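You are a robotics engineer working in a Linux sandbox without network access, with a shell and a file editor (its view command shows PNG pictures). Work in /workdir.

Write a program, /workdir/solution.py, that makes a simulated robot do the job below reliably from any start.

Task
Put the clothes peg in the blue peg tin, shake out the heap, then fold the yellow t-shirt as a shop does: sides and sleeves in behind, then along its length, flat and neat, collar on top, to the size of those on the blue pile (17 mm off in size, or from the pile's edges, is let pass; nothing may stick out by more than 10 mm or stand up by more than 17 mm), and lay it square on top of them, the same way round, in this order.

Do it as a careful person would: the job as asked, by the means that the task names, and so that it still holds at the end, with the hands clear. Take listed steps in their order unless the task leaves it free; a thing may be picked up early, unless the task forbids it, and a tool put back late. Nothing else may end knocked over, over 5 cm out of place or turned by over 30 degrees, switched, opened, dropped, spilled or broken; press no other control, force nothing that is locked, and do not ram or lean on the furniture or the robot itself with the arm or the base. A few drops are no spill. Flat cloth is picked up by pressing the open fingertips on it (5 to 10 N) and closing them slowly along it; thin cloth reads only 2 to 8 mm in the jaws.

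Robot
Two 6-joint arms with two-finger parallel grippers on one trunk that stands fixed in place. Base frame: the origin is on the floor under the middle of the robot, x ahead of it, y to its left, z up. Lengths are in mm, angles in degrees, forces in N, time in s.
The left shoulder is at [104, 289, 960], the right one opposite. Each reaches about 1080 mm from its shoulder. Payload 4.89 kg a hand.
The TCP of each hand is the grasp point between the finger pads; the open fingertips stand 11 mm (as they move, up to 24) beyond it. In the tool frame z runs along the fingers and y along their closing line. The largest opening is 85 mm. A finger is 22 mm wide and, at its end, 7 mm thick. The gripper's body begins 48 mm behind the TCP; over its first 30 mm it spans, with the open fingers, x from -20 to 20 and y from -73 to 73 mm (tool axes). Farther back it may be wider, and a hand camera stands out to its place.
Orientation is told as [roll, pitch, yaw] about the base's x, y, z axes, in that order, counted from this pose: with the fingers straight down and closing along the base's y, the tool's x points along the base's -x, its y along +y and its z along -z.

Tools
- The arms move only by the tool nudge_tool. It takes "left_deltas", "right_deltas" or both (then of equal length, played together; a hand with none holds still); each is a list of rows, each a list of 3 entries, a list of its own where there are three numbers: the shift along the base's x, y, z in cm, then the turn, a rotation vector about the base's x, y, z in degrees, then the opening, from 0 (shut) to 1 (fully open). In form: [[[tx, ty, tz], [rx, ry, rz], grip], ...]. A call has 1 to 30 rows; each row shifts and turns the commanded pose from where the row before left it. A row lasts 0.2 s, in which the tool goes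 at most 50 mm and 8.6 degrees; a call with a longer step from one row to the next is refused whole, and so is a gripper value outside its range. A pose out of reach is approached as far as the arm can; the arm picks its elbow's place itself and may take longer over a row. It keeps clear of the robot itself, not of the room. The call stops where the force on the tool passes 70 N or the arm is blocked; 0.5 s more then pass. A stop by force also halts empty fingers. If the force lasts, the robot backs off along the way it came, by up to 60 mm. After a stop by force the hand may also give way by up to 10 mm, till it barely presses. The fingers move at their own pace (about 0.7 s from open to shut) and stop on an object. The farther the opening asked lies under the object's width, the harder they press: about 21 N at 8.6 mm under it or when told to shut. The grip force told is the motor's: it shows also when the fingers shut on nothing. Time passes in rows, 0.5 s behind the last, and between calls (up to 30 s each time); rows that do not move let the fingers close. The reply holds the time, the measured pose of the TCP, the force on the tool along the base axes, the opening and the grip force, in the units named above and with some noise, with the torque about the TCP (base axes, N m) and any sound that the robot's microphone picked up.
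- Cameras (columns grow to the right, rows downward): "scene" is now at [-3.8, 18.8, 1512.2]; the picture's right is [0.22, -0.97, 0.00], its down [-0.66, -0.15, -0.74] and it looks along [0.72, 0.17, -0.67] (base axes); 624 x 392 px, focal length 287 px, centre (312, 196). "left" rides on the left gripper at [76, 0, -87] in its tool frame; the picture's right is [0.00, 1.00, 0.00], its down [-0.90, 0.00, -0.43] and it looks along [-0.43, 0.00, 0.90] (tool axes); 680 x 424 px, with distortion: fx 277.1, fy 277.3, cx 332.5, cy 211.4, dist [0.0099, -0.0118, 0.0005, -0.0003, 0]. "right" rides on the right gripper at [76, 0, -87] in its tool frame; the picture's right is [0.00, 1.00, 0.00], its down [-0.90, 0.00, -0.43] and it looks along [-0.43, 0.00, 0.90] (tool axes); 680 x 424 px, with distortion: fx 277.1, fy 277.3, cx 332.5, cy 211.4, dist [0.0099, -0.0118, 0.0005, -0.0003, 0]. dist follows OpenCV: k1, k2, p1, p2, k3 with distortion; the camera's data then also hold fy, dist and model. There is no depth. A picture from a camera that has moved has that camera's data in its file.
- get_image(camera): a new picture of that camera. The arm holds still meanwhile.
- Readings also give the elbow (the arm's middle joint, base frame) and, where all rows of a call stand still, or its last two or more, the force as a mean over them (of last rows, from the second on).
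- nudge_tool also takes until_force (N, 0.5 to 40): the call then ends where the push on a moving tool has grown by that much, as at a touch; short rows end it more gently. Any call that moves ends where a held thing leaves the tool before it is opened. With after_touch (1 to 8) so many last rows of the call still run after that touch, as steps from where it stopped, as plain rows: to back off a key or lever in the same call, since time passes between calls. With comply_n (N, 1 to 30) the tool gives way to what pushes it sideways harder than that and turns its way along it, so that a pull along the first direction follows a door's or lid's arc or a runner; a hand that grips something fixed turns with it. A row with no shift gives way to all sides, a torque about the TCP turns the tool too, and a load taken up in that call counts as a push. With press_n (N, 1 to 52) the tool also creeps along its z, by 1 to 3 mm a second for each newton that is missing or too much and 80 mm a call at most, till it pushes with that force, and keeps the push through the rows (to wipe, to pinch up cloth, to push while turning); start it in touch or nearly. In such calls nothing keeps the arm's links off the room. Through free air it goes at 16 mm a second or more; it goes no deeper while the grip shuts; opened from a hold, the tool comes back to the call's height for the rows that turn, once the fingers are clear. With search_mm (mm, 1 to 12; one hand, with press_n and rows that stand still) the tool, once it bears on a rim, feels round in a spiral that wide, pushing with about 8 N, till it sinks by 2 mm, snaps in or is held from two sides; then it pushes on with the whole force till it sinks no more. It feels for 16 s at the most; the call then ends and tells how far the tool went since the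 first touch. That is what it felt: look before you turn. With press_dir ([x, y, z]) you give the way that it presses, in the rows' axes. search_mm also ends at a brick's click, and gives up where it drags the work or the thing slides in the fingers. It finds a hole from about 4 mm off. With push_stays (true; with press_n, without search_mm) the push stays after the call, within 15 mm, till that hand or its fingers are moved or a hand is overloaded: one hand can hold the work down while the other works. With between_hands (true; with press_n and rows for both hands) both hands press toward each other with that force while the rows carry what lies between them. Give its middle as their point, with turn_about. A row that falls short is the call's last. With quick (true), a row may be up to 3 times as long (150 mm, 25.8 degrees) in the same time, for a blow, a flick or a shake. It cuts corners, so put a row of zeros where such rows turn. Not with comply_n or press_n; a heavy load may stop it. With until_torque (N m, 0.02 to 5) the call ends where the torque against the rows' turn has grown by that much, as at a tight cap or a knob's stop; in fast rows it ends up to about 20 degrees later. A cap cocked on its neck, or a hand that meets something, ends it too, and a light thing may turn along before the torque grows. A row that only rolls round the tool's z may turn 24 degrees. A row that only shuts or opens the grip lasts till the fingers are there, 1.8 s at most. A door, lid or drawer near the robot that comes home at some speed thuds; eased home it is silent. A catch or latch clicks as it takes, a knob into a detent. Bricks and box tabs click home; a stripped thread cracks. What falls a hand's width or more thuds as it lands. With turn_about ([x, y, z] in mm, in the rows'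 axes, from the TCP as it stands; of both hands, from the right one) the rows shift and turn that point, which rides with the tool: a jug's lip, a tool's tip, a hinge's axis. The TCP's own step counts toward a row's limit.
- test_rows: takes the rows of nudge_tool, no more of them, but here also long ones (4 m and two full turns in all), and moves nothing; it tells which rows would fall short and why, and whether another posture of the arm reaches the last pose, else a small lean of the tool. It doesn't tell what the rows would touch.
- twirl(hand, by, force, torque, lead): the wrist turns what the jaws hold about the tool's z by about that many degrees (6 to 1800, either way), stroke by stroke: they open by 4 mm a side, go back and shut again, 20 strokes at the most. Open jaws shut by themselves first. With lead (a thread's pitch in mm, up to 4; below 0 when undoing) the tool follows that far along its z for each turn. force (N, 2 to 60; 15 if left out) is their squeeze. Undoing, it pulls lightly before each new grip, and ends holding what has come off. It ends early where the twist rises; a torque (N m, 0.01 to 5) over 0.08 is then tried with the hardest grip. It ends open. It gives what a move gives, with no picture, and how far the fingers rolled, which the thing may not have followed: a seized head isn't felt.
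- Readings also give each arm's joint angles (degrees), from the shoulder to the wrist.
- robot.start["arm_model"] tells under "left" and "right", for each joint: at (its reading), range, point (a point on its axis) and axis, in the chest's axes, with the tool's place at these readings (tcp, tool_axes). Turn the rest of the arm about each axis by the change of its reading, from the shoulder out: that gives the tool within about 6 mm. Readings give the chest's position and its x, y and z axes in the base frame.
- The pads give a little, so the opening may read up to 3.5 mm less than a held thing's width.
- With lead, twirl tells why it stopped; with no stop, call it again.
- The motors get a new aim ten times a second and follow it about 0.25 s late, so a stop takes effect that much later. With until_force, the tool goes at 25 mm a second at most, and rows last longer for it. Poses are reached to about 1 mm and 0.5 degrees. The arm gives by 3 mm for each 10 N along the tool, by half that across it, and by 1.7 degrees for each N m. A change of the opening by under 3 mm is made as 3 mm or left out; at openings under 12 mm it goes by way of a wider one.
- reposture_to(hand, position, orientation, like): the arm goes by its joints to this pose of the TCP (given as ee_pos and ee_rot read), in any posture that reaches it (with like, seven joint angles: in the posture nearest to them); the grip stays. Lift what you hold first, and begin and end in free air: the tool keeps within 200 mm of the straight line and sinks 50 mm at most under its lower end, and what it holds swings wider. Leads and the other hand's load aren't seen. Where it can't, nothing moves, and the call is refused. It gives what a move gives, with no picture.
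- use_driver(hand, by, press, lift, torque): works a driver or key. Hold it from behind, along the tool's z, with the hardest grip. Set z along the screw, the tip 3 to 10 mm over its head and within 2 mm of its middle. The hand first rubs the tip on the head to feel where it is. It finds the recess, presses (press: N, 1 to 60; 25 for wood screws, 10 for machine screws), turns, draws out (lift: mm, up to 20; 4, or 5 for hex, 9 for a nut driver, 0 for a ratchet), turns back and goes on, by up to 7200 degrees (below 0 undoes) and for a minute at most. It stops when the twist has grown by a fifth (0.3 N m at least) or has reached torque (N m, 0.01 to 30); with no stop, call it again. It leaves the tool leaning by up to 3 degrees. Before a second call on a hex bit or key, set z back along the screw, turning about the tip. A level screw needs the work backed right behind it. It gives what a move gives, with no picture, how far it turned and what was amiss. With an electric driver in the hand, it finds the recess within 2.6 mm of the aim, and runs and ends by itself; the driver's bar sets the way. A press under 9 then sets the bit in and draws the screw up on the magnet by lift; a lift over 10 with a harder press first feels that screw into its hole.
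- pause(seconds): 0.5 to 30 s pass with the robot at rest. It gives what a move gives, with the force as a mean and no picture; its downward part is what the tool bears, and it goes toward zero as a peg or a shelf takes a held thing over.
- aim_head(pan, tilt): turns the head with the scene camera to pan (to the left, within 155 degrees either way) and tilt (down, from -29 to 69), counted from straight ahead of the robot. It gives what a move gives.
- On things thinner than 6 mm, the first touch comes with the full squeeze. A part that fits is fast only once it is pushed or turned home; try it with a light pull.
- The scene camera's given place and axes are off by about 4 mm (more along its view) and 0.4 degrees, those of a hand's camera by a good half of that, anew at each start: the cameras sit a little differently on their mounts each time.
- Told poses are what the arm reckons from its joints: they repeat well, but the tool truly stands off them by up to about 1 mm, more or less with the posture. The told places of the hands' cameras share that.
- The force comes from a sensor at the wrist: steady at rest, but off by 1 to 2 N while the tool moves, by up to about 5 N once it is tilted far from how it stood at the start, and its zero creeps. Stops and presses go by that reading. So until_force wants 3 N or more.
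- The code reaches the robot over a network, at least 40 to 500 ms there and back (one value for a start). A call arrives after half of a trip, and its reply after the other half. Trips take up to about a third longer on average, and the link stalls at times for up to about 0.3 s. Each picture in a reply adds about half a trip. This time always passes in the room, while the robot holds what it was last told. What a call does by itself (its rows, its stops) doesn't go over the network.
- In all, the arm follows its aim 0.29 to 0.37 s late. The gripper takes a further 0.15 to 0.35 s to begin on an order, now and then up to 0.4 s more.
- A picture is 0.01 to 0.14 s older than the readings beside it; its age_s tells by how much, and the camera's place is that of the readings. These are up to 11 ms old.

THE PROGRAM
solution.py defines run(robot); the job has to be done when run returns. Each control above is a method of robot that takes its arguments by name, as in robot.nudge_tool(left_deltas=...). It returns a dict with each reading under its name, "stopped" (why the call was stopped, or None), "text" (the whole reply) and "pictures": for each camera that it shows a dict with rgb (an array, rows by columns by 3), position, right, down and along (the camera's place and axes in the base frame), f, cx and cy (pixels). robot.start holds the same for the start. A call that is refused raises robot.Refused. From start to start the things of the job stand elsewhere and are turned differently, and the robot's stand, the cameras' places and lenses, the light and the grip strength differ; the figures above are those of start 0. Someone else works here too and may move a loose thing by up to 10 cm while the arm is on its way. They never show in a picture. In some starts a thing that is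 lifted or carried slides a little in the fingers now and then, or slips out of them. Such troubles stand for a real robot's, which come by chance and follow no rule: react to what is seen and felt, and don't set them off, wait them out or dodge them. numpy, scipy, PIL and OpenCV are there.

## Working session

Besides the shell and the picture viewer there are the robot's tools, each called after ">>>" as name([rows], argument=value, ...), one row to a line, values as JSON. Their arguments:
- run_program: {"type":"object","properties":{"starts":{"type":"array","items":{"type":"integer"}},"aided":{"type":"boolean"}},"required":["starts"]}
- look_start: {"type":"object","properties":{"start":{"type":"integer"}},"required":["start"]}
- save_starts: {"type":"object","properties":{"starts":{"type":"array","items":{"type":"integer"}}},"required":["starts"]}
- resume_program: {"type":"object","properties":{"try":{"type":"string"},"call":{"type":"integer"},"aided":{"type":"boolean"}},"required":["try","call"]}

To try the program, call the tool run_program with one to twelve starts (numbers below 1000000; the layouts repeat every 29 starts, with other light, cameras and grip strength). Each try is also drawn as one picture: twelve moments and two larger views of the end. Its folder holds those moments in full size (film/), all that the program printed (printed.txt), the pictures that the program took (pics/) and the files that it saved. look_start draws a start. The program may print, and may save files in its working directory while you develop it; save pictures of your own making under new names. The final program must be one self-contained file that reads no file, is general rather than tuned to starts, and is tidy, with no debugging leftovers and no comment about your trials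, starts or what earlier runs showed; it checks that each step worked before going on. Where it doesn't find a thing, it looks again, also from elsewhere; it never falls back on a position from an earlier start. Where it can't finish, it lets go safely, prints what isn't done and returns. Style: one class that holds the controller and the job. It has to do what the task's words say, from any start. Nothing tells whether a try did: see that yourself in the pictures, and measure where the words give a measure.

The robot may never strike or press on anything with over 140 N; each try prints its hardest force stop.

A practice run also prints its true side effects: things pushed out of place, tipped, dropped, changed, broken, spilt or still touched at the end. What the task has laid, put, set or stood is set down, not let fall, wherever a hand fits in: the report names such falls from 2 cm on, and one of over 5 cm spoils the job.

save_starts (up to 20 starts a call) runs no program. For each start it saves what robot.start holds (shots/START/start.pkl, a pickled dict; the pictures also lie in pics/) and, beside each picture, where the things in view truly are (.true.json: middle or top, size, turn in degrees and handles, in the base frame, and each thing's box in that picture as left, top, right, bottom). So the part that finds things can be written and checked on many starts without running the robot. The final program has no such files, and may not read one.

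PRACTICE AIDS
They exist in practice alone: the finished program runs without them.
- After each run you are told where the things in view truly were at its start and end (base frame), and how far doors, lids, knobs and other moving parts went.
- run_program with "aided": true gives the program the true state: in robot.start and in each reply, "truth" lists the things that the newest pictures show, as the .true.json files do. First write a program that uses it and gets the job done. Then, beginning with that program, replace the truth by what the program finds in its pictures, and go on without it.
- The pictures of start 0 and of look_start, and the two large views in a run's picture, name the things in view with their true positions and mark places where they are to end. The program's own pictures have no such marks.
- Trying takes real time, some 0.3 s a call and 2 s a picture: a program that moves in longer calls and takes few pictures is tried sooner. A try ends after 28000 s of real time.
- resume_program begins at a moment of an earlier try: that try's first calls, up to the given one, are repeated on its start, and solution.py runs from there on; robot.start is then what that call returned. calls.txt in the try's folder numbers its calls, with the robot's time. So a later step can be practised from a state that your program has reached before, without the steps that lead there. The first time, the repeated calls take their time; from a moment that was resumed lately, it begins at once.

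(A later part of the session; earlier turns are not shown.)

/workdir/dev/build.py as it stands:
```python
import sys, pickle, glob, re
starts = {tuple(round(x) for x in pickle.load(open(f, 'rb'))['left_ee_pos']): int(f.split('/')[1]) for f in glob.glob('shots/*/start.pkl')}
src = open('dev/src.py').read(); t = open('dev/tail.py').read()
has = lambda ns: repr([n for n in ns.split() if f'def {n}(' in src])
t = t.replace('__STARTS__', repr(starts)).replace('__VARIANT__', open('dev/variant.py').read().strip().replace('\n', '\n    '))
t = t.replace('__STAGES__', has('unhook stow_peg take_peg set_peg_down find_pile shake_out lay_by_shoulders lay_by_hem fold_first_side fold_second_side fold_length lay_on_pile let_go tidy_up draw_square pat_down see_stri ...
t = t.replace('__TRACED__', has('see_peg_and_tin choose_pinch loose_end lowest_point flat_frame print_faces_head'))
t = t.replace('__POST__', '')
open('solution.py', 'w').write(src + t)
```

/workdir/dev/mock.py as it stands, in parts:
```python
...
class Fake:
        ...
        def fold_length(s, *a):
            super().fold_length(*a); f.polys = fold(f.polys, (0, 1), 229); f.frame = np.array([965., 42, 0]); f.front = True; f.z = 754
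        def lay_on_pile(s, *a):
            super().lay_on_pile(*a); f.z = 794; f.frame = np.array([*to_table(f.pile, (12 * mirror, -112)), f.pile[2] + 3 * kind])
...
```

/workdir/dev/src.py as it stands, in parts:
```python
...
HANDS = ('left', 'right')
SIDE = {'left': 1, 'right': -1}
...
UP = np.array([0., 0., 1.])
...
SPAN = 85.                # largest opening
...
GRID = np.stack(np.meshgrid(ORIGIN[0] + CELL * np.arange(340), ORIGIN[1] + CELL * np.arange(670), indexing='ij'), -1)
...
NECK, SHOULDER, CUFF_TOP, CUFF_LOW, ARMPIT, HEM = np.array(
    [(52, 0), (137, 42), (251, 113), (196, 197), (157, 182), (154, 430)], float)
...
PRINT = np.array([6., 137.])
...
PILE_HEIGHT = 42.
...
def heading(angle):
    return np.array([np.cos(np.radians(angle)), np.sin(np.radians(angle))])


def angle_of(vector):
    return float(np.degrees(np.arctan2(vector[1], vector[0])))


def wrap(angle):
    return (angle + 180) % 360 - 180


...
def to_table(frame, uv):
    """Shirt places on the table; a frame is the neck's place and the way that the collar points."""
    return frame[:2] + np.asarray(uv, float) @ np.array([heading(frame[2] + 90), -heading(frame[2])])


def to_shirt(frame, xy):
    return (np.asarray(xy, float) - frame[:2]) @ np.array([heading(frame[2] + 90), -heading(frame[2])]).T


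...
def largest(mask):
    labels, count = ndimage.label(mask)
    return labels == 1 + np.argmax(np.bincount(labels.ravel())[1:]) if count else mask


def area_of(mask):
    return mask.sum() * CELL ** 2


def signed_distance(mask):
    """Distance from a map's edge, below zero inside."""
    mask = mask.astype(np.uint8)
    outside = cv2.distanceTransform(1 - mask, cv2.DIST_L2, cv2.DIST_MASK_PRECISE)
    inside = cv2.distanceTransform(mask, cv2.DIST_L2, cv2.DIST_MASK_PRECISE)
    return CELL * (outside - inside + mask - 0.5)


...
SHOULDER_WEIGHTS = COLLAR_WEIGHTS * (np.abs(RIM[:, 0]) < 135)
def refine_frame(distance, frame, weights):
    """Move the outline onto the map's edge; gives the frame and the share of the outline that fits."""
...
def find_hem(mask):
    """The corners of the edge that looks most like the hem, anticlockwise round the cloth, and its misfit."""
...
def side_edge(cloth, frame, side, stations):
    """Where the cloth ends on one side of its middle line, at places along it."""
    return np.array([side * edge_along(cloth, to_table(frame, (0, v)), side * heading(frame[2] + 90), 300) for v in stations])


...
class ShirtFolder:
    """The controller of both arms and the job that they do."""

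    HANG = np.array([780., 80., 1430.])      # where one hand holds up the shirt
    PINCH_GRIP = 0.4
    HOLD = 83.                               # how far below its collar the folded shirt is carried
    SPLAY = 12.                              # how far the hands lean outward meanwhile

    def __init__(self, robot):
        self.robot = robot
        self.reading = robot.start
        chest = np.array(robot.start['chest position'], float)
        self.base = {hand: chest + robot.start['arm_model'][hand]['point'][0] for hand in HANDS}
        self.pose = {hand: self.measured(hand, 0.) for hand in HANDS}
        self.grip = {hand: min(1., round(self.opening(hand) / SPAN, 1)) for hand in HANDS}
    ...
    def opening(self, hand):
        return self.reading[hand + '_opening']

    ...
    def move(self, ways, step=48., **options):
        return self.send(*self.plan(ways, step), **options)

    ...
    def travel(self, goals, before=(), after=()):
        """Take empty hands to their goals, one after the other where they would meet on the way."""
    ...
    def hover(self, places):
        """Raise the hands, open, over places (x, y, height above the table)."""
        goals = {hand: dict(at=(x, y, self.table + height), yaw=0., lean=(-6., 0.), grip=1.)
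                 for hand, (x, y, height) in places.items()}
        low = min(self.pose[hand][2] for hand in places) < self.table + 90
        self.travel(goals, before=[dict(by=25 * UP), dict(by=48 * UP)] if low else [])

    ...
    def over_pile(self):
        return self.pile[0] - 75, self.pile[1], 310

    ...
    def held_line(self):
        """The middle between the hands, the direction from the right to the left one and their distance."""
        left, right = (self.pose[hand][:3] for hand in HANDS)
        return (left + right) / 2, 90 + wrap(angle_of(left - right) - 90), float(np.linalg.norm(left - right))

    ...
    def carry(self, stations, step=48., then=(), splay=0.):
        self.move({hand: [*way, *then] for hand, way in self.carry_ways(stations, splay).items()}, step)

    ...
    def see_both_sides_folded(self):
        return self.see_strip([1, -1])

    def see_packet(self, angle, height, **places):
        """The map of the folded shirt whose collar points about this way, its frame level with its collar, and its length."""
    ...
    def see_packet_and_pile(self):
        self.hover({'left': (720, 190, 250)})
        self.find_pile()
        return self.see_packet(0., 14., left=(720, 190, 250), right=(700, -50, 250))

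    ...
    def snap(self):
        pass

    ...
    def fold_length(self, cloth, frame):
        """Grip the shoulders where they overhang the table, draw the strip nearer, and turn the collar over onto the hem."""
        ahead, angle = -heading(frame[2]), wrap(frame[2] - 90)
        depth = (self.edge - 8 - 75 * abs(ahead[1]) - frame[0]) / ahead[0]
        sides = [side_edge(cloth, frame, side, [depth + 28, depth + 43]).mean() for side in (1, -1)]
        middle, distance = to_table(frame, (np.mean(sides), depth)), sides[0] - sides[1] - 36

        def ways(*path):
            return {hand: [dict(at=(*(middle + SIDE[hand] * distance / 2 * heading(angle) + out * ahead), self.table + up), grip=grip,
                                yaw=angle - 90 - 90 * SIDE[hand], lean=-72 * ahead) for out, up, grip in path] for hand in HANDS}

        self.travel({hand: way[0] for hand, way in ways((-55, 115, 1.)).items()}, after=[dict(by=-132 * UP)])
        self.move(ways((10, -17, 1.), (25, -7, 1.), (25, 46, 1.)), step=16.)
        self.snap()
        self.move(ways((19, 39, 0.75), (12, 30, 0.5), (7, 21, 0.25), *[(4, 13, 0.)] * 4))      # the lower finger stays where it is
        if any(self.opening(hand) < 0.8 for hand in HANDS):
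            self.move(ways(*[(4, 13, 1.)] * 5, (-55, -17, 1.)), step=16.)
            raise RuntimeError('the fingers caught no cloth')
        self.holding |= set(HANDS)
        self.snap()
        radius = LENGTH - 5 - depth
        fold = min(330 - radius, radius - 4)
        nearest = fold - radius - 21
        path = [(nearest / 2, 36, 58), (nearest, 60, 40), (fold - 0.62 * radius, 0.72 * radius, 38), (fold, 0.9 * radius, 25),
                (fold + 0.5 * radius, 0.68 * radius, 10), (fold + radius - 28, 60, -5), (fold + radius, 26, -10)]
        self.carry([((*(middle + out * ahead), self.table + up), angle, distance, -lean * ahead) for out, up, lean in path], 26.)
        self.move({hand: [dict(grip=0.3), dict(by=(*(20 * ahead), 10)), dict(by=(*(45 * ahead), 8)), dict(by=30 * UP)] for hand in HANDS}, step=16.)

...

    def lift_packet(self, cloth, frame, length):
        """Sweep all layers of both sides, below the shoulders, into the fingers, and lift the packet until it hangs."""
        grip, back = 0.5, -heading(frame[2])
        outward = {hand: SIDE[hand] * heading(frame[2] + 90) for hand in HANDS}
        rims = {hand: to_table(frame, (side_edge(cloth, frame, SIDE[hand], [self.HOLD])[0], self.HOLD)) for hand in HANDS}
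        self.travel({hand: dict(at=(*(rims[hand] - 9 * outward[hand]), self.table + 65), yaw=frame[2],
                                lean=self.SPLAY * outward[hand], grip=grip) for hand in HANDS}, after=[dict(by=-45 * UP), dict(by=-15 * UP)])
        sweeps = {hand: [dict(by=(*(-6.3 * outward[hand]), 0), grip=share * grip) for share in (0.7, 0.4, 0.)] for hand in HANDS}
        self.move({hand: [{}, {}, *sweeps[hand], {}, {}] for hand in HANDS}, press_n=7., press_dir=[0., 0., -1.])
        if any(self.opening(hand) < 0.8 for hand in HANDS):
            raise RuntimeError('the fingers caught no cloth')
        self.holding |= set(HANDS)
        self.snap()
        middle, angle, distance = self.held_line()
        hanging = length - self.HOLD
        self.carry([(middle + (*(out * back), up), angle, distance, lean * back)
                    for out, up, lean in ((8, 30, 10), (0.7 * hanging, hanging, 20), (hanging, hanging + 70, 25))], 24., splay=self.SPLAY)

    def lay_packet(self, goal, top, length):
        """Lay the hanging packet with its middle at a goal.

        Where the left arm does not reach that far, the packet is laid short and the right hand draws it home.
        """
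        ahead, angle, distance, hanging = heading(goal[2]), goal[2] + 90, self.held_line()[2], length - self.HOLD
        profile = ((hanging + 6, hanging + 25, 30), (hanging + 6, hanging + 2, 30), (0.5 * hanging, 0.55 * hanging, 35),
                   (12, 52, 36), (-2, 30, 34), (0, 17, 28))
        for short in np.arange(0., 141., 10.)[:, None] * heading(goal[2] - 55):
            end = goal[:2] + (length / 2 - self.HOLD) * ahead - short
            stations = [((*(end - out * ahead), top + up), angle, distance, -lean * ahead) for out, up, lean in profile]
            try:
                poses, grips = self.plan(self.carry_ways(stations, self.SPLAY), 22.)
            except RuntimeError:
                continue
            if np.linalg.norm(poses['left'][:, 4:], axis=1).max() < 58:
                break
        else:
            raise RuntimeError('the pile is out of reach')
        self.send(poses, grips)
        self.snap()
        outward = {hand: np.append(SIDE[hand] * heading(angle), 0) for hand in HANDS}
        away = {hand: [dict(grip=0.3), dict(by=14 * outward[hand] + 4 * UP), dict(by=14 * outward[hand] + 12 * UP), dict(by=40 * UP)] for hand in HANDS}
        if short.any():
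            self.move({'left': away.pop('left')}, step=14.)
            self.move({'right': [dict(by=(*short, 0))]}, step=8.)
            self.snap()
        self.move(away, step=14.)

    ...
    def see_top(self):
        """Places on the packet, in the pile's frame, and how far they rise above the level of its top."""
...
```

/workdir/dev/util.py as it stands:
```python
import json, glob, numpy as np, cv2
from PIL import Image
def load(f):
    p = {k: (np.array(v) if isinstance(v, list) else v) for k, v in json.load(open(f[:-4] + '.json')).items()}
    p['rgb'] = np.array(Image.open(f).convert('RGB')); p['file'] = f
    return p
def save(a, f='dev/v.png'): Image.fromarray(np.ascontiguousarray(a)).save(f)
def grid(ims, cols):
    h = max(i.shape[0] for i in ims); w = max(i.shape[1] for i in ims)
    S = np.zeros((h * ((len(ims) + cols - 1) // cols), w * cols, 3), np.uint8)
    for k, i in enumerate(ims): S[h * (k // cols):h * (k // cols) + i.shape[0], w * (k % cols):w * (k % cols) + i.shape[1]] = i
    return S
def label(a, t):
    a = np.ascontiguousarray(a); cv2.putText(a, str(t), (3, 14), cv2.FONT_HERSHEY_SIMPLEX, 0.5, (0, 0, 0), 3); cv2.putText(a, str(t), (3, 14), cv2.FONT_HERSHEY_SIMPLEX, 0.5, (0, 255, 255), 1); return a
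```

View /workdir/dev/v.png

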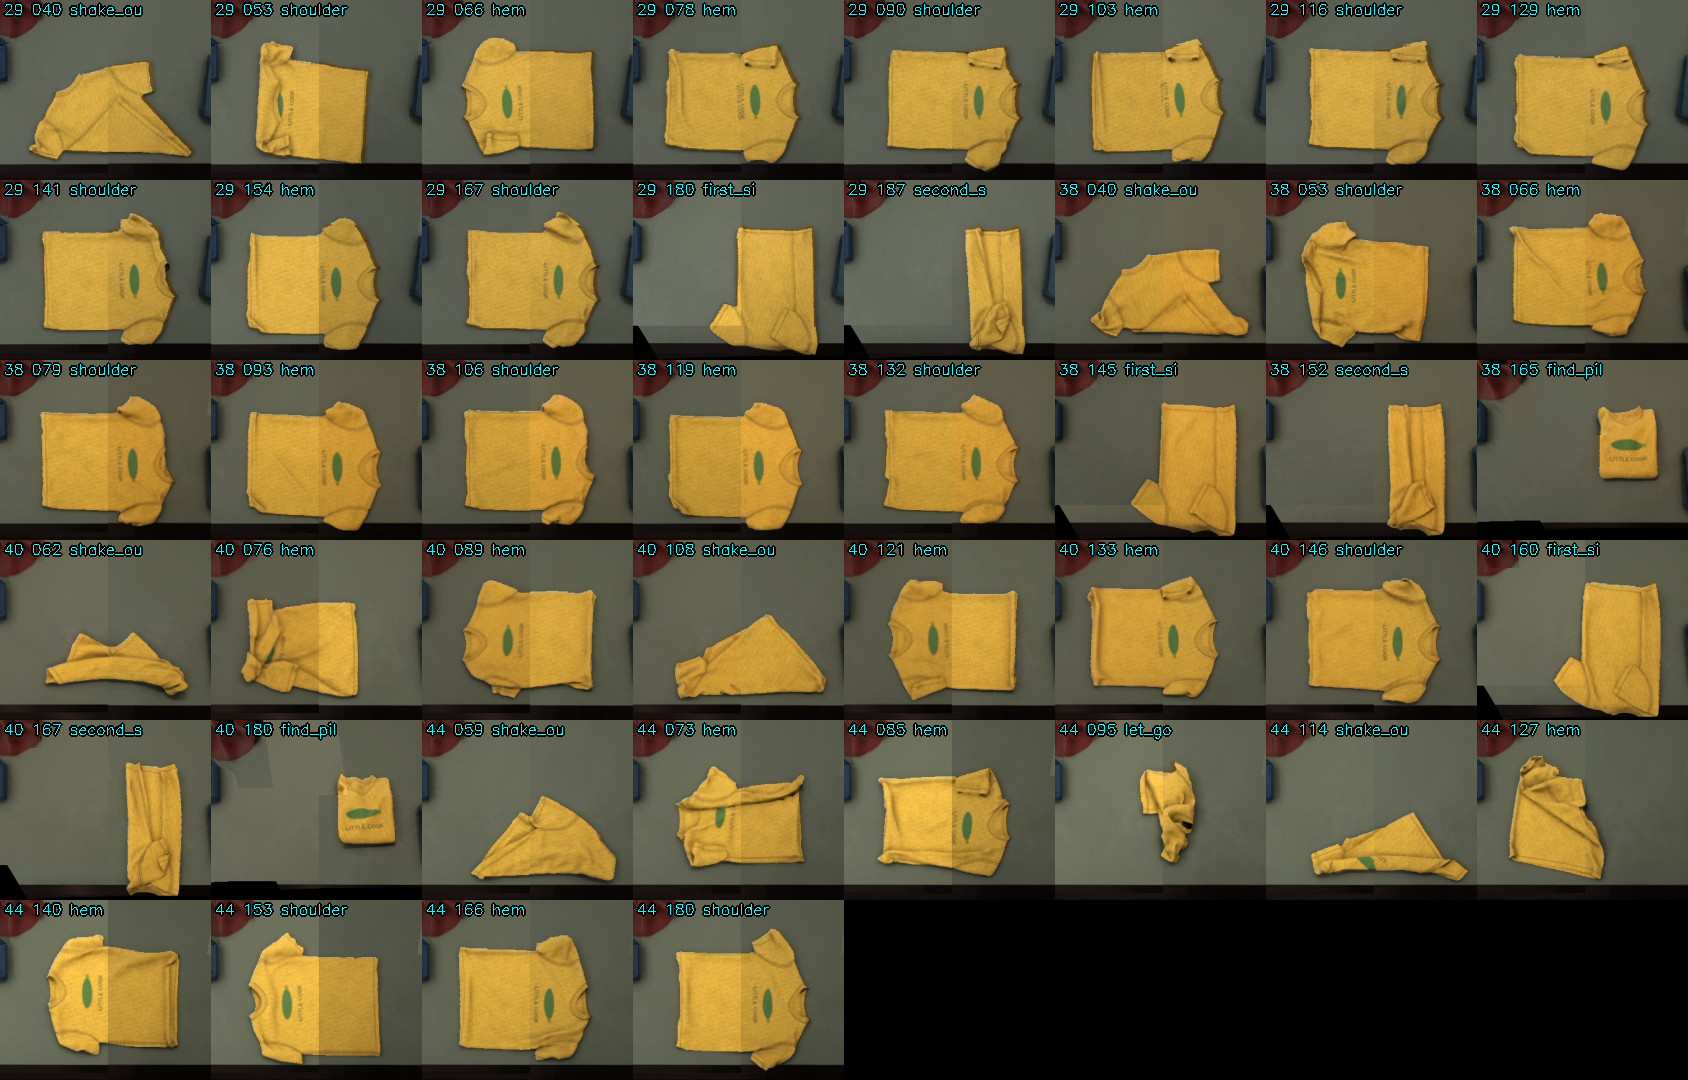

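```bash
cd /workdir && cat > dev/t30.py <<'E'
import sys,re; sys.path.insert(0,'/workdir')
exec(open('dev/util.py').read()); exec(open('dev/src.py').read())
for d in sorted(glob.glob(f'runs/{sys.argv[1]}_start*'), key=lambda f: int(re.search(r'start(\d+)', f)[1])):
    log = open(d + '/log.txt').read()
    truths = [(int(m[1]), eval(m[2])) for m in re.finditer(r"TRUTH (\d+) \{.*?\} (\{.*\})", log)]
    for f in sorted(glob.glob(d + '/look_*.npz')):
        z=np.load(f); st = str(z['stage']); n = int(f[-7:-4])
        if not re.search('lay_by', st): continue
        cloth, motif = z['cloth'], z['motif']
        corners, misfit = find_hem(cloth)
        if corners is None or area_of(motif) < 1100: continue
        middle = GRID[largest(motif)].mean(0)
        angle = angle_of(middle - corners.mean(0))
        if abs(wrap(angle + 90)) > 40: continue
        guess = np.array([*to_table(np.array([*middle, angle]), -PRINT), angle])
        frame, score = refine_frame(signed_distance(cloth), guess, SHOULDER_WEIGHTS)
        hem = np.abs(to_shirt(frame, corners)) - HEM
        pr = to_shirt(frame, middle) - PRINT
        why = 'M' * (misfit >= 6.5) + 'S' * (score <= .62) + 'H' * (not (np.abs(hem) < (30, 24)).all()) + 'P' * (not (np.abs(pr) < 16).all())
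        t = [x for k, x in truths if k <= n][-1]
        key = [k for k in t if 'corner' in k][0]
        th = np.abs(to_shirt(frame, np.array(t[key])[:2, :2])) - HEM
        print(d.split('start')[1], n, st[7:10], f'{why:4s} mis {misfit:.1f} sc {score:.2f} hem', hem.round().astype(int).tolist(), 'pr', pr.round().astype(int), 'true', th.round().astype(int).tolist(), [round(c[2]) for c in t[key][:2]], [v for k, v in t.items() if 'open' in k or 'spread' in k])
E
python dev/t30.py 035 | cut -c1-170; python dev/t30.py 032 | cut -c1-170
```

```text
29 78 hem H    mis 4.5 sc 0.96 hem [[35, -31], [-44, 0]] pr [2 2] true [[-37, 5], [32, -356]] [749, 747] [0.89]
29 90 sho H    mis 3.9 sc 0.90 hem [[25, -30], [-29, -4]] pr [ 0 -5] true [[-22, -2], [49, -354]] [742, 741] [0.9]
29 103 hem H    mis 2.8 sc 0.93 hem [[29, -36], [-31, -5]] pr [3 2] true [[-26, 0], [41, -348]] [743, 747] [0.91]
29 116 sho H    mis 3.3 sc 0.87 hem [[26, -13], [-31, -5]] pr [ 0 -7] true [[-26, 2], [23, -370]] [744, 749] [0.91]
29 129 hem H    mis 5.8 sc 0.95 hem [[32, -25], [-44, -11]] pr [ 2 -2] true [[-38, -11], [41, -354]] [752, 743] [0.91]
29 141 sho H    mis 3.2 sc 0.73 hem [[54, -41], [-60, -4]] pr [ 10 -14] true [[-56, 2], [27, -354]] [744, 745] [0.92]
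29 154 hem H    mis 5.4 sc 0.90 hem [[30, -32], [-39, -12]] pr [5 1] true [[-37, -8], [51, -346]] [753, 743] [0.93]
29 167 sho      mis 5.3 sc 0.87 hem [[12, -13], [-24, -11]] pr [ 0 -8] true [[-20, -6], [34, -367]] [742, 749] [0.93]
30 53 hem H    mis 3.5 sc 0.92 hem [[11, -34], [6, -45]] pr [-6 -3] true [[12, -46], [50, -321]] [754, 743] [0.86]
30 66 sho      mis 2.2 sc 0.64 hem [[16, -19], [-14, -5]] pr [ -6 -10] true [[-9, -3], [20, -350]] [747, 759] [0.89]
33 52 hem H    mis 4.0 sc 0.86 hem [[13, -28], [-2, -46]] pr [-3 -6] true [[5, -53], [-28, -390]] [756, 752] [0.86]
33 66 sho SHP  mis 3.3 sc 0.45 hem [[47, -38], [-46, -5]] pr [  8 -21] true [[-41, -5], [-21, -386]] [752, 750] [0.89]
33 79 hem      mis 5.0 sc 0.95 hem [[17, -15], [-14, -9]] pr [-5  1] true [[-8, -10], [27, -369]] [752, 747] [0.92]
33 166 hem MHP  mis 6.9 sc 0.72 hem [[19, -27], [-43, -57]] pr [-11 -21] true [[-36, -63], [-50, -406]] [752, 746] [0.76]
33 180 sho SHP  mis 3.5 sc 0.14 hem [[16, -19], [-11, -32]] pr [  5 -24] true [[21, -396], [89, -335]] [753, 746] [0.83]
33 193 hem H    mis 3.9 sc 0.93 hem [[26, -16], [-35, -8]] pr [2 0] true [[-29, -5], [40, -358]] [742, 753] [0.9]
34 85 hem      mis 3.9 sc 0.95 hem [[17, -6], [-17, -13]] pr [ 8 -3] true [[-14, -14], [20, -373]] [745, 767] [0.88]
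34 182 hem      mis 6.0 sc 0.95 hem [[-7, -8], [7, -19]] pr [ 9 -3] true [[21, -370], [0, -374]] [762, 745] [0.85]
35 58 sho H    mis 4.2 sc 0.83 hem [[-24, -5], [-9, -92]] pr [  9 -14] true [[-4, -92], [-18, -423]] [743, 749] [0.78]
35 72 hem      mis 4.8 sc 0.86 hem [[14, -13], [-27, -17]] pr [-5 -3] true [[-25, -12], [27, -364]] [745, 754] [0.85]
36 52 sho MSHP mis 8.2 sc 0.56 hem [[46, -44], [-76, -90]] pr [ 15 -26] true [[-79, -91], [-16, -403]] [752, 749] [0.72]
36 66 hem      mis 5.1 sc 0.92 hem [[21, -15], [-27, -11]] pr [-5  2] true [[3, -374], [-27, -398]] [750, 747] [0.82]
36 124 hem S    mis 4.4 sc 0.51 hem [[-10, -15], [-10, -22]] pr [ -1 -11] true [[-9, -28], [-18, -390]] [758, 747] [0.78]
36 138 hem S    mis 5.6 sc 0.55 hem [[-13, 3], [-23, -21]] pr [ 0 -5] true [[-19, -31], [-6, -384]] [754, 744] [0.84]
36 170 sho      mis 6.5 sc 0.94 hem [[0, -2], [-24, 4]] pr [-6 -5] true [[-24, 0], [33, -354]] [753, 749] [0.91]
37 66 hem S    mis 4.5 sc 0.46 hem [[9, -9], [-1, -12]] pr [-6  0] true [[18, -362], [26, -344]] [752, 753] [0.88]
37 80 sho      mis 2.2 sc 0.85 hem [[16, -13], [-10, -5]] pr [-9 -2] true [[1, -382], [40, -348]] [754, 752] [0.89]
38 66 hem H    mis 6.2 sc 0.94 hem [[24, -4], [-38, 1]] pr [-5  2] true [[-31, 5], [37, -359]] [742, 758] [0.88]
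38 79 sho SH   mis 2.8 sc 0.47 hem [[41, -21], [-52, -6]] pr [  5 -10] true [[-47, -5], [30, -362]] [742, 749] [0.9]
38 93 hem H    mis 4.5 sc 0.92 hem [[28, -12], [-39, -5]] pr [-1  5] true [[-31, -6], [46, -356]] [750, 739] [0.93]
38 106 sho SHP  mis 4.7 sc 0.42 hem [[35, -27], [-45, -9]] pr [  3 -16] true [[-40, -7], [34, -360]] [742, 751] [0.89]
38 119 hem H    mis 5.4 sc 0.92 hem [[22, -12], [-36, -12]] pr [-1  4] true [[-27, -14], [40, -362]] [752, 741] [0.92]
38 132 sho      mis 5.6 sc 0.96 hem [[15, -1], [-21, 0]] pr [-2 -1] true [[-13, 2], [34, -361]] [745, 745] [0.92]
40 133 hem H    mis 4.8 sc 0.87 hem [[22, -31], [-15, -28]] pr [-6  6] true [[-14, -29], [24, -363]] [752, 748] [0.84]
40 146 sho      mis 4.5 sc 0.90 hem [[6, -3], [-20, -10]] pr [-3 -1] true [[-18, -9], [30, -357]] [742, 745] [0.9]
41 71 hem H    mis 5.5 sc 0.84 hem [[15, -58], [-21, -55]] pr [ -2 -14] true [[34, -350], [36, -366]] [766, 752] [0.76]
41 84 sho SHP  mis 3.5 sc 0.53 hem [[-10, -14], [4, -42]] pr [-12 -30] true [[11, -40], [7, -385]] [742, 745] [0.85]
41 97 hem      mis 4.0 sc 0.86 hem [[18, -14], [-27, -11]] pr [-11  -2] true [[-23, -8], [1, -377]] [751, 744] [0.87]
41 178 hem MH   mis 7.9 sc 0.86 hem [[48, -66], [-41, -61]] pr [ -6 -11] true [[-59, -402], [87, -334]] [752, 745] [0.76]
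41 191 sho HP   mis 3.5 sc 0.73 hem [[-31, -10], [9, -53]] pr [-14 -30] true [[18, -52], [-28, -400]] [742, 763] [0.82]
41 205 hem SH   mis 3.6 sc 0.47 hem [[21, -16], [-31, -21]] pr [-5 -9] true [[-24, -18], [-56, -404]] [744, 757] [0.85]
44 85 hem MH   mis 9.6 sc 0.71 hem [[-7, -6], [-42, -5]] pr [-10   3] true [[-44, -5], [2, -374]] [758, 747] [0.76]
44 166 hem H    mis 3.5 sc 0.77 hem [[32, -19], [-28, -6]] pr [-9 -3] true [[-28, -5], [15, -366]] [747, 750] [0.9]
44 180 sho H    mis 5.8 sc 0.92 hem [[24, -10], [-34, -1]] pr [-1 -5] true [[-33, 1], [18, -361]] [742, 744] [0.93]
52 173 hem      mis 3.1 sc 0.92 hem [[5, -17], [-21, 3]] pr [-6  3] true [[37, -364], [25, -372]] [748, 753] [0.89]
1 53 hem H    mis 3.7 sc 0.88 hem [[17, -23], [-8, -28]] pr [ 3 -9] true [[-8, -34], [76, -326]] [753, 745] [0.87]
1 66 sho SHP  mis 2.9 sc 0.53 hem [[59, -39], [-66, -1]] pr [ 11 -18] true [[-65, -5], [6, -365]] [755, 748] [0.87]
1 80 hem      mis 4.6 sc 0.88 hem [[20, -21], [-17, -3]] pr [-6  0] true [[-18, -8], [22, -364]] [761, 747] [0.88]
1 250 hem      mis 1.7 sc 0.88 hem [[-2, -6], [-2, 1]] pr [0 1] true [[14, -382], [48, -348]] [751, 751] [0.91]
3 54 hem H    mis 3.2 sc 0.95 hem [[8, -20], [10, -42]] pr [-6 -5] true [[15, -47], [57, -334]] [760, 737] [0.88]
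3 67 sho      mis 2.6 sc 0.91 hem [[8, -6], [-5, -4]] pr [-3 -9] true [[2, -6], [12, -363]] [750, 743] [0.93]
3 185 hem      mis 3.8 sc 0.90 hem [[17, -10], [-28, 5]] pr [ 6 -2] true [[-19, -1], [25, -370]] [751, 749] [0.9]
10 51 sho SHP  mis 5.7 sc 0.02 hem [[-49, -122], [10, -247]] pr [-21  30] true [[-124, -320], [54, -384]] [759, 751] [0.7]
10 78 hem MH   mis 7.2 sc 0.91 hem [[1, 5], [4, -25]] pr [-10   6] true [[9, -29], [20, -377]] [750, 754] [0.91]
10 91 sho      mis 3.1 sc 0.96 hem [[9, 1], [-13, -3]] pr [-5  2] true [[-10, 0], [3, -386]] [742, 749] [0.93]
10 158 sho      mis 3.5 sc 0.90 hem [[-28, -7], [14, -2]] pr [-9 -1] true [[-20, -380], [11, -375]] [742, 752] [0.86]
10 262 hem      mis 2.9 sc 0.89 hem [[-7, -7], [-8, -17]] pr [-15  -7] true [[-6, -20], [10, -371]] [745, 747] [0.84]
15 91 hem MSHP mis 9.5 sc 0.13 hem [[-76, -58], [24, -173]] pr [-29  23] true [[-137, -368], [29, -382]] [751, 742] [0.69]
15 150 hem H    mis 4.9 sc 0.90 hem [[25, -32], [-45, 4]] pr [-5  5] true [[40, -361], [26, -356]] [752, 746] [0.87]
15 163 sho H    mis 5.9 sc 0.91 hem [[17, -3], [-39, -7]] pr [-1  0] true [[-30, -10], [25, -362]] [754, 746] [0.92]
15 176 hem MH   mis 6.7 sc 0.94 hem [[17, -8], [-46, -13]] pr [-4  7] true [[-40, -12], [27, -365]] [750, 737] [0.9]
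15 189 sho      mis 4.4 sc 0.86 hem [[8, 2], [-24, -7]] pr [-2  0] true [[-18, -6], [33, -358]] [742, 746] [0.92]
17 65 hem      mis 4.2 sc 0.90 hem [[-5, -6], [0, -9]] pr [-3  5] true [[3, -7], [40, -362]] [751, 754] [0.88]
18 66 hem      mis 4.7 sc 0.95 hem [[4, -17], [-30, -9]] pr [-2  2] true [[-26, -8], [15, -380]] [742, 753] [0.86]
18 172 hem      mis 3.0 sc 0.97 hem [[10, -22], [-10, -13]] pr [-10  -1] true [[-8, -9], [39, -345]] [747, 755] [0.89]
19 90 sho      mis 3.2 sc 0.94 hem [[-18, -9], [3, -8]] pr [ 6 -2] true [[7, -7], [-19, -390]] [743, 749] [0.88]
19 210 hem      mis 3.5 sc 0.89 hem [[-18, -3], [-2, -5]] pr [-9  7] true [[4, -3], [41, -358]] [744, 749] [0.86]
20 53 hem H    mis 3.4 sc 0.93 hem [[10, -36], [6, -41]] pr [-4 -2] true [[56, -347], [78, -341]] [721, 746] [0.87]
20 67 sho      mis 4.5 sc 0.96 hem [[5, -9], [-7, -3]] pr [-3 -6] true [[-4, -5], [67, -345]] [749, 742] [0.95]
20 161 hem MH   mis 8.6 sc 0.91 hem [[-19, -14], [-50, -9]] pr [ 0 -8] true [[5, -378], [26, -369]] [768, 749] [0.79]
20 174 sho H    mis 5.0 sc 0.65 hem [[25, -20], [-35, 2]] pr [  9 -12] true [[-33, 0], [20, -360]] [742, 745] [0.92]
20 187 hem      mis 3.7 sc 0.93 hem [[24, -16], [-25, -4]] pr [6 0] true [[-24, -4], [39, -358]] [742, 766] [0.92]
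20 269 hem H    mis 5.6 sc 0.94 hem [[-9, -38], [15, -63]] pr [-5 -2] true [[15, -64], [14, -380]] [752, 749] [0.83]
20 282 sho SHP  mis 2.3 sc 0.46 hem [[39, -51], [-41, -14]] pr [  6 -31] true [[-40, -14], [31, -368]] [743, 750] [0.85]
22 53 sho SHP  mis 6.1 sc 0.03 hem [[-77, -110], [5, -271]] pr [-29  29] true [[-132, -301], [98, -408]] [745, 742] [0.72]
22 104 hem      mis 3.5 sc 0.93 hem [[9, 2], [-17, 0]] pr [2 2] true [[25, -360], [25, -360]] [744, 747] [0.9]
25 61 hem H    mis 1.9 sc 0.94 hem [[18, -33], [-16, -33]] pr [  1 -10] true [[-10, -38], [54, -348]] [758, 741] [0.85]
25 75 sho SHP  mis 5.5 sc 0.54 hem [[49, -36], [-62, -4]] pr [  9 -20] true [[-56, -5], [43, -352]] [750, 740] [0.91]
25 88 hem MH   mis 6.9 sc 0.82 hem [[-1, 5], [3, -43]] pr [-3 -4] true [[0, -29], [34, -374]] [742, 744] [0.91]
25 101 sho H    mis 4.3 sc 0.85 hem [[27, -31], [-22, -12]] pr [  4 -11] true [[-16, -15], [37, -369]] [746, 746] [0.92]
25 114 hem H    mis 4.3 sc 0.91 hem [[37, -28], [-36, -10]] pr [6 0] true [[-25, -15], [45, -353]] [746, 750] [0.89]
25 127 sho      mis 4.0 sc 0.96 hem [[19, -15], [-21, -5]] pr [ 1 -6] true [[-19, -6], [48, -358]] [744, 746] [0.91]
27 68 hem M    mis 6.6 sc 0.88 hem [[-5, -16], [-20, -4]] pr [-15   7] true [[-14, -6], [37, -360]] [742, 749] [0.83]
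27 81 sho      mis 4.2 sc 0.94 hem [[4, -8], [-8, -8]] pr [-13  -4] true [[13, -378], [-4, -385]] [745, 761] [0.85]
27 152 hem HP   mis 6.4 sc 0.71 hem [[-35, -32], [28, -69]] pr [-26 -11] true [[31, -353], [33, -363]] [745, 749] [0.76]
27 166 sho SHP  mis 2.4 sc 0.34 hem [[23, -38], [-26, -16]] pr [  1 -28] true [[-23, -18], [10, -387]] [753, 753] [0.84]
27 192 sho      mis 2.4 sc 0.93 hem [[5, -10], [-4, -2]] pr [-2 -4] true [[51, -355], [70, -334]] [736, 742] [0.95]
```

```bash
cd /workdir && cat > dev/t31.py <<'E'
import sys,re,glob,numpy as np
for d in sorted(glob.glob(f'runs/{sys.argv[1]}_start*'), key=lambda f: int(re.search(r'start(\d+)', f)[1])):
    L = open(d + '/log.txt').read().split('\n')
    for i, l in enumerate(L):
        if l.startswith('== fold_length'):
            tr = lambda seq: next((eval(x[x.index('} {') + 2:]) for x in seq if 'TRUTH' in x), None)
            j = next((k for k in range(i, len(L)) if L[k].startswith('== lay_on_pile') or L[k].startswith('== shake')), None)
            if j is None: continue
            a, b = tr(L[i::-1]), tr(L[j::-1])
            key = [k for k in a if 'corner' in k][0]; mk = [k for k in a if 'top_edge' in k or 'top edge' in k or 'collar' in k]
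            o = [re.findall(r'o=([\d.]+)', x) for x in L[i:j] if x.startswith('n=')]
            fr = eval(re.search(r'(\[[-\d., ]+\])\]', l)[1])
            ha, hb = np.array(a[key])[:2].mean(0), np.array(b[key])[:2].mean(0)
            print(d.split('start')[1], 'frame', fr, 'o', o[2], 'hem', ha.round(), '->', hb.round(), 'dy %.0f' % (hb - ha)[1], [(a[k], b[k]) for k in mk], L[j][15:70])
            for x in L[j:j + 9]:
                m = re.match(r'n=(\d+) .*rows=(\[.*?\]) (\[.*?\]) .* L (\[.*?\]) F(\[.*?\]) o=([\d.]+) R (\[.*?\]) F(\[.*?\]) o=([\d.]+)', x)
                if m and ('press' in m[3] or float(m[6]) > 40): print('      ', *m.groups()[3:])
E
python dev/t31.py 035 | cut -c1-230
```

```text
30 frame [538.3, 22.5, 180.9] o ['4.0', '4.0'] hem [562.  32. 741.] -> [731.  18. 756.] dy -14 [] ['#', [967.7, 28.5, 0.8], 237.47] {} t=220
       [883.7, 114.8, 767.6] [-0.2, -0.3, 1.3] 42.4 [886.4, -59.7, 767.9] [0.0, 0.2, 0.6] 42.4
       [884.1, 96.4, 769.8] [-0.3, 3.2, 9.0] 5.2 [886.2, -41.0, 769.4] [0.9, -3.3, 8.8] 6.5
33 frame [533.0, 28.0, 181.7] o ['2.8', '3.6'] hem [560.  34. 728.] -> [735.  30. 758.] dy -4 [] ['#', [958.8, 44.0, 3.5], 227.98] {} t=251
       [870.2, 125.2, 768.0] [-0.4, -1.3, 3.8] 42.8 [882.6, -51.8, 767.0] [-2.7, -0.7, 1.3] 42.8
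       [871.6, 108.0, 771.2] [0.0, 2.5, 8.4] 4.4 [882.2, -33.7, 770.0] [-1.9, -3.2, 8.1] 6.0
       [691.6, 307.5, 1131.1] [0.1, -0.3, 1.3] 85.2 [825.8, -323.8, 872.6] [-3.3, -3.1, -2.1] 26.0
34 frame [538.3, 31.2, 180.8] o ['3.3', '3.7'] hem [562.  40. 732.] -> [738.  34. 759.] dy -6 [] ['#', [965.7, 37.5, 0.6], 235.36] {} t=287
       [881.8, 131.1, 768.0] [1.1, -0.3, 1.8] 42.5 [883.1, -61.1, 767.4] [-0.4, -0.2, 1.7] 42.5
       [882.5, 113.5, 770.7] [1.9, 2.1, 7.8] 3.7 [883.3, -42.0, 770.5] [0.2, -1.8, 7.4] 4.4
       [692.7, 309.1, 1131.2] [1.6, 0.0, -0.5] 85.1 [773.9, -434.6, 872.9] [0.8, 0.0, 0.6] 25.2
35 frame [531.3, 18.9, 182.2] o ['4.0', '3.6'] hem [564.  28. 744.] -> [742.  33. 754.] dy 4 [] ['#', [968.0, 39.5, 1.7], 230.36] {} t=235
       [883.5, 126.0, 767.7] [-0.8, -1.0, 4.6] 42.4 [886.8, -54.3, 767.9] [0.1, 0.3, 2.1] 42.8
       [885.1, 109.1, 770.4] [-0.5, 1.7, 8.3] 4.3 [887.2, -34.1, 770.5] [-1.8, 0.3, 7.8] 6.0
       [691.0, 307.5, 1131.0] [-0.2, -0.7, -0.7] 85.2 [902.8, -395.7, 872.9] [-2.1, 0.1, 0.6] 25.9
36 frame [536.0, 26.6, 181.0] o ['3.6', '3.6'] hem [563.  33. 743.] -> [734.  26. 757.] dy -8 [] ['#', [961.0, 27.1, -0.0], 230.49] {} t=458
       [878.6, 115.4, 767.2] [-0.1, 0.9, 2.0] 42.8 [877.7, -64.1, 767.1] [1.0, -0.4, 1.6] 43.2
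37 frame [526.8, 24.1, 182.0] o ['4.8', '3.7'] hem [558.  32. 742.] -> [745.  35. 750.] dy 4 [] ['#', [967.2, 48.1, 3.1], 231.39] {} t=305
       [878.7, 134.7, 767.9] [-0.5, -0.1, 3.6] 42.9 [889.4, -43.9, 767.3] [0.1, 0.5, 2.9] 42.5
       [880.2, 116.2, 770.8] [-0.4, 2.3, 8.4] 1.9 [888.6, -26.2, 769.9] [0.8, -3.0, 8.5] 5.5
       [691.2, 309.1, 1131.5] [0.0, 0.1, 0.6] 85.1 [769.4, -459.6, 873.2] [0.0, 1.5, 0.9] 25.2
38 frame [540.8, 28.4, 180.9] o ['4.5', '3.5'] hem [566.  39. 740.] -> [740.  28. 751.] dy -12 [] ['#', [973.2, 30.7, 0.1], 236.34] {} t=437
       [890.1, 117.0, 766.7] [0.4, -0.5, 2.9] 42.5 [888.8, -56.5, 766.5] [1.0, -0.2, 1.1] 43.2
       [890.8, 99.3, 770.6] [0.9, 3.0, 8.8] 4.8 [889.1, -37.3, 769.7] [-0.1, -2.1, 9.1] 6.0
       [691.2, 309.6, 1131.3] [0.7, -1.2, 0.0] 85.2 [766.9, -334.6, 873.3] [0.5, 1.4, 0.0] 26.0
40 frame [540.1, 21.7, 180.0] o ['3.7', '3.7'] hem [556.  26. 736.] -> [726.  10. 756.] dy -16 [] ['#', [952.7, 26.7, 3.1], 232.32] {} t=463
41 frame [527.6, 33.2, 181.3] o ['2.9', '3.5'] hem [558.  41. 738.] -> [738.  28. 758.] dy -13 [] ['#', [960.7, 43.7, 4.2], 224.5] {} t=260
       [870.7, 131.2, 767.0] [-0.3, 0.0, 2.1] 42.9 [884.0, -55.9, 766.9] [0.8, 0.0, 1.4] 42.9
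       [872.6, 113.7, 770.6] [1.1, 2.2, 9.4] 4.1 [883.4, -37.5, 770.5] [2.0, -1.7, 8.7] 6.4
       [692.3, 307.3, 1131.6] [0.3, -0.4, -0.3] 85.3 [839.6, -321.6, 872.2] [0.0, 0.1, -0.7] 25.2
52 frame [544.3, 27.2, 181.2] o ['3.2', '3.5'] hem [568.  31. 745.] -> [732.  34. 758.] dy 4 [] #'] {} t=406
       [693.1, 310.1, 1131.6] [0.2, 0.0, 0.2] 85.3 [559.2, -150.5, 1007.8] [-1.9, 0.5, -1.0] 84.8
       [753.5, 102.7, 771.9] [-0.2, -0.9, 6.5] 0.0 [559.3, -150.4, 1007.5] [-2.1, 0.0, -0.7] 84.8
       [752.1, 102.9, 771.1] [1.1, -2.0, 9.7] 4.9 [559.3, -150.4, 1007.5] [-1.8, 0.6, -0.6] 84.8
```

```bash
cd /workdir && cat dev/x10.py; cat dev/xb.py; grep -m1 TRUTH runs/035_start33/log.txt | cut -c1-500; grep -n "^n=11[3-6] " runs/035_start33/log.txt | cut -c1-260
```

```text
def exp(d):
    d.edge = 589.1; d.pile = np.array([838.5, -298.8, -3.7]); d.snaps = ('left', 'right')
    global FUSSY_TIME
    FUSSY_TIME = 0
    d.fold_length(*d.see_both_sides_folded())
    d.see_packet_and_pile()
    print(d.flaws)
# build an experiment for resume_program: src + tail + dev/NAME.py (defines exp(d))
import sys, subprocess
subprocess.run([sys.executable, 'dev/build.py'], check=True)
s = open('solution.py').read()
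s += '''
class Start(dict):
    pass
def run(robot):
    spy = Spy(robot)
    st = dict(robot.start)
    st.setdefault('chest position', [0, 0, 960.])
    st.setdefault('arm_model', {'left': {'point': [np.array([60., 420, 0])]}, 'right': {'point': [np.array([60., -420, 0])]}})
    spy.start = st
    d = Dev(spy); d.stage = 'exp'; d.limit = 1e9
    for h in HANDS:
        if d.opening(h) < 9: d.grip[h] = 0.
    try: exp(d)
    except Exception as e:
        say(traceback.format_exc()); print('FAILED', d.stage, repr(e)[:200])
''' + open(f'dev/{sys.argv[1]}.py').read()
open('solution.py', 'w').write(s)
compile(s, 'solution.py', 'exec')
    TRUTH 2 {'camera': 'left'} {'corners': [[712.0, 105.0, 744.0], [861.0, -63.0, 748.0], [911.0, 10.0, 742.0], [742.0, 154.0, 744.0]], 'top_z': 851.0, 'own_corners': [[734.0, 50.0, 741.0], [806.0, 59.0, 741.0], [862.0, -44.0, 741.0], [758.0, 131.0, 741.0]], 'lies_open': 0.2, 'neck': [897.0, 32.0, 745.0]}
147:n=113 t=254.2 real=2887 rows=[8, 8] [] stop=None L [870.2, 125.2, 768.0] F[-0.4, -1.3, 3.8] o=42.8 R [882.6, -51.8, 767.0] F[-2.7, -0.7, 1.3] o=42.8 
148:n=114 t=256.3 real=2985 rows=[7, 7] ['press_n', 'press_dir'] stop=None L [871.6, 108.0, 771.2] F[0.0, 2.5, 8.4] o=4.4 R [882.2, -33.7, 770.0] F[-1.9, -3.2, 8.1] o=6.0 
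149:n=116 t=260.0 real=3152 rows=[13, 13] [] stop=None L [716.2, 96.6, 978.6] F[0.2, 0.6, 1.7] o=4.4 R [726.3, -41.9, 978.2] F[-0.9, -1.7, -2.3] o=6.0 
```

```bash
cd /workdir && sed -i "s/key = \[k for k in a if 'corner' in k\]\[0\]; mk = .*/key = 'own_corners'; mk = ['neck']/" dev/t31.py && sed -i "s/'hem', ha.round(), '->', hb.round()/'hem', np.array(a[key])[:2, :2].astype(int).tolist(), '->', np.array(b[key])[:2, :2].astype(int).tolist()/" dev/t31.py && python dev/t31.py 035 | grep -v '^  ' | cut -c1-260
```

```text
30 frame [538.3, 22.5, 180.9] o ['4.0', '4.0'] hem [[951, 72], [960, 12]] -> [[897, 71], [904, 5]] dy -4 [([566.0, 32.0, 705.0], [951.0, 38.0, 742.0])] ['#', [967.7, 28.5, 0.8], 237.47] {} t=220
33 frame [533.0, 28.0, 181.7] o ['2.8', '3.6'] hem [[960, 84], [952, 25]] -> [[916, 68], [907, 14]] dy -14 [([567.0, 44.0, 703.0], [952.0, 59.0, 742.0])] ['#', [958.8, 44.0, 3.5], 227.98] {} t=251
34 frame [538.3, 31.2, 180.8] o ['3.3', '3.7'] hem [[968, 87], [958, -6]] -> [[918, 71], [906, -15]] dy -12 [([570.0, 41.0, 710.0], [949.0, 36.0, 742.0])] ['#', [965.7, 37.5, 0.6], 235.36] {} t=287
35 frame [531.3, 18.9, 182.2] o ['4.0', '3.6'] hem [[967, 70], [957, 1]] -> [[935, 58], [921, -13]] dy -13 [([565.0, 45.0, 709.0], [951.0, 59.0, 756.0])] ['#', [968.0, 39.5, 1.7], 230.36] {} t=235
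36 frame [536.0, 26.6, 181.0] o ['3.6', '3.6'] hem [[961, 74], [965, -8]] -> [[916, 63], [912, -21]] dy -12 [([565.0, 40.0, 710.0], [950.0, 48.0, 742.0])] ['#', [961.0, 27.1, -0.0], 230.49] {} t=458
37 frame [526.8, 24.1, 182.0] o ['4.8', '3.7'] hem [[947, 71], [952, 5]] -> [[907, 72], [912, 8]] dy 2 [([566.0, 46.0, 696.0], [948.0, 64.0, 753.0])] ['#', [967.2, 48.1, 3.1], 231.39] {} t=305
38 frame [540.8, 28.4, 180.9] o ['4.5', '3.5'] hem [[966, 73], [961, 19]] -> [[920, 64], [912, 11]] dy -8 [([568.0, 41.0, 709.0], [962.0, 46.0, 742.0])] ['#', [973.2, 30.7, 0.1], 236.34] {} t=437
40 frame [540.1, 21.7, 180.0] o ['3.7', '3.7'] hem [[972, 75], [946, -2]] -> [[918, 59], [884, -11]] dy -12 [([565.0, 49.0, 715.0], [936.0, 50.0, 754.0])] ['#', [952.7, 26.7, 3.1], 232.32] {} t=463
41 frame [527.6, 33.2, 181.3] o ['2.9', '3.5'] hem [[963, 95], [947, 16]] -> [[930, 82], [913, 1]] dy -14 [([565.0, 51.0, 705.0], [943.0, 62.0, 752.0])] ['#', [960.7, 43.7, 4.2], 224.5] {} t=260
52 frame [544.3, 27.2, 181.2] o ['3.2', '3.5'] hem [[975, 102], [953, 33]] -> [[915, 104], [895, 24]] dy -4 [([569.0, 43.0, 714.0], [946.0, 49.0, 742.0])] #'] {} t=406
```

```bash
cd /workdir && python - <<'E'
s = open('dev/src.py').read()
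def rep(a, b):
    global s
    assert s.count(a) == 1, a
    s = s.replace(a, b)
rep('''        hem = np.abs(to_shirt(frame, corners))
        flat = score > 0.62 and (np.abs(hem - HEM) < (30, 24)).all() and (np.abs(to_shirt(frame, middle) - PRINT) < 16).all()
        return frame if flat and abs(wrap(frame[2] + 90)) < 25 else None
''', '''        body = np.array([*frame[:2], angle_of(frame[:2] - corners.mean(0))])
        flat = (score > 0.62 and abs(wrap(body[2] - frame[2])) < 7 and (np.abs(to_shirt(frame, middle) - PRINT) < 16).all()
                and (np.abs(np.abs(to_shirt(body, corners)) - HEM) < (17, 24)).all())
        return frame if flat and abs(wrap(frame[2] + 90)) < 25 else None
''')
rep('''        self.carry([((*(middle + out * ahead), self.table + up), angle, distance, -lean * ahead) for out, up, lean in path], 26.)
''', '''        self.carry([((*(middle + out * ahead - self.VEER * max(out - fold, 0) * heading(angle)), self.table + up), angle, distance, -lean * ahead)
                    for out, up, lean in path], 26.)
''')
rep('''    SPLAY = 12. ''', '''    VEER = 0.045                             # how far the drawn strip veers to the right, for each mm
    SPLAY = 12. ''')
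a = s.index('    def lift_packet'); b = s.index('        middle, angle, distance = self.held_line()\n        hanging = length')
s = s[:a] + '''    def sweep_in(self, rims, angle, depth):
        """Pin the packet this far within its rims with the inner fingers, and sweep its sides up against them with the outer ones."""
        def way(hand, gap, up):
            outward = SIDE[hand] * heading(angle + 90)
            splay = min(290 / (gap + 7), 16.)      # keeps the outer fingertip on the table while the inner one stands on the layers
            return dict(at=(*(rims[hand] + (max(gap, 6) / 2 - depth) * outward), self.table + up), yaw=angle, lean=splay * outward, grip=gap / SPAN)

        widest = depth + 9
        self.travel({hand: way(hand, widest, 65) for hand in rims}, after=[dict(by=-45 * UP), dict(by=-17 * UP)])
        gaps = [widest] * 3 + list(np.linspace(widest, 15, 6)[1:]) + [0] * 4
        self.move({hand: [way(hand, gap, 3) for gap in gaps] for hand in rims}, press_n=8., press_dir=[0., 0., -1.])

    def lift_packet(self, cloth, frame, length):
        """Take all layers of both sides, below the shoulders, and lift the packet until it hangs."""
        back = -heading(frame[2])
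        rims = {hand: to_table(frame, (side_edge(cloth, frame, SIDE[hand], [self.HOLD])[0], self.HOLD)) for hand in HANDS}
        self.sweep_in(rims, frame[2], 37.)
        self.snap()
        thin = {hand: rims[hand] for hand in HANDS if self.opening(hand) < 4.5}
        if thin:
            self.move({hand: [dict(grip=0.4), dict(by=20 * UP)] for hand in thin})
            self.sweep_in(thin, frame[2], 42.)
            self.snap()
        if any(self.opening(hand) < 0.8 for hand in HANDS):
            raise RuntimeError('the fingers caught no cloth')
        self.holding |= set(HANDS)
''' + s[b:]
rep('''dict(by=14 * outward[hand] + 4 * UP), dict(by=14 * outward[hand] + 12 * UP), dict(by=40 * UP)] for hand in HANDS}
        if short''', '''dict(by=17 * outward[hand] + 4 * UP), dict(by=16 * outward[hand] + 12 * UP), dict(by=40 * UP)] for hand in HANDS}
        if short''')
rep('''for out, up, lean in ((8, 30, 10), (0.7 * hanging, hanging, 20), (hanging, hanging + 70, 25))], 24., splay=self.SPLAY)
''', '''for out, up, lean in ((8, 30, 10), (0.7 * hanging, hanging, 20), (hanging, hanging + 70, 25))], 24., splay=self.SPLAY)
        self.snap()
''')
open('dev/src.py', 'w').write(s)
E
cat > dev/x11.py <<'E'
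def exp(d):
    d.edge = 589.1; d.pile = np.array([838.5, -298.8, -3.7]); d.snaps = ()
    global FUSSY_TIME
    FUSSY_TIME = 0
    d.VEER = -0.02
    d.fold_length(*d.see_both_sides_folded())
    seen = d.see_packet_and_pile()
    d.snaps = ('left', 'right')
    d.lay_on_pile(*seen)
    d.hover({'left': (695, 310, 370)})
    d.see_packet(d.pile[2], PILE_HEIGHT + 12, right=d.over_pile())
    d.see_top()
    print(d.flaws)
E
python dev/mock.py 2>&1 | tail -8 | cut -c1-200; python dev/xb.py x11
```

```text
Done.
0 sim 302 calls 153 cpu 7.1
Done.
1 sim 356 calls 178 cpu 8.3
Done.
2 sim 302 calls 148 cpu 7.3
Done.
3 sim 293 calls 147 cpu 6.9
```

>>> resume_program(try="026_start2", call=99, aided=true)

```text
start 2: the program ran to its end; ended at 268 s after 32 calls; force stops 0; side effects: none; picture: runs/036_start2/film.png
truly, at the start (base frame, mm): clothes peg middle [784.0, 458.0, 745.0], turned -87.0 degrees; peg tin top [920.0, 540.0, 744.0], turned -90.0 degrees; yellow t-shirt middle [813.0, 54.0, 772.0], its own corners (two of the hem, then the upper outer ends) [[734.0, 50.0, 741.0], [806.0, 59.0, 741.0], [862.0, -44.0, 741.0], [758.0, 131.0, 741.0]], the middle of its top edge [897.0, 32.0, 745.0], 20% lying open
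truly, at the end (base frame, mm): clothes peg middle [920.0, 539.0, 749.0], turned -90.0 degrees; peg tin top [920.0, 540.0, 744.0], turned -90.0 degrees; yellow t-shirt middle [829.0, -301.0, 794.0], its own corners (two of the hem, then the upper outer ends) [[926.0, -257.0, 793.0], [907.0, -343.0, 788.0], [865.0, -279.0, 787.0], [798.0, -244.0, 791.0]], the middle of its top edge [946.0, -284.0, 784.0], 30% lying open; folded blue t-shirt middle [841.0, -298.0, 771.0], turned -94.0 degrees; folded blue t-shirt middle [851.0, -299.0, 750.0], turned -97.0 degrees
[]
```

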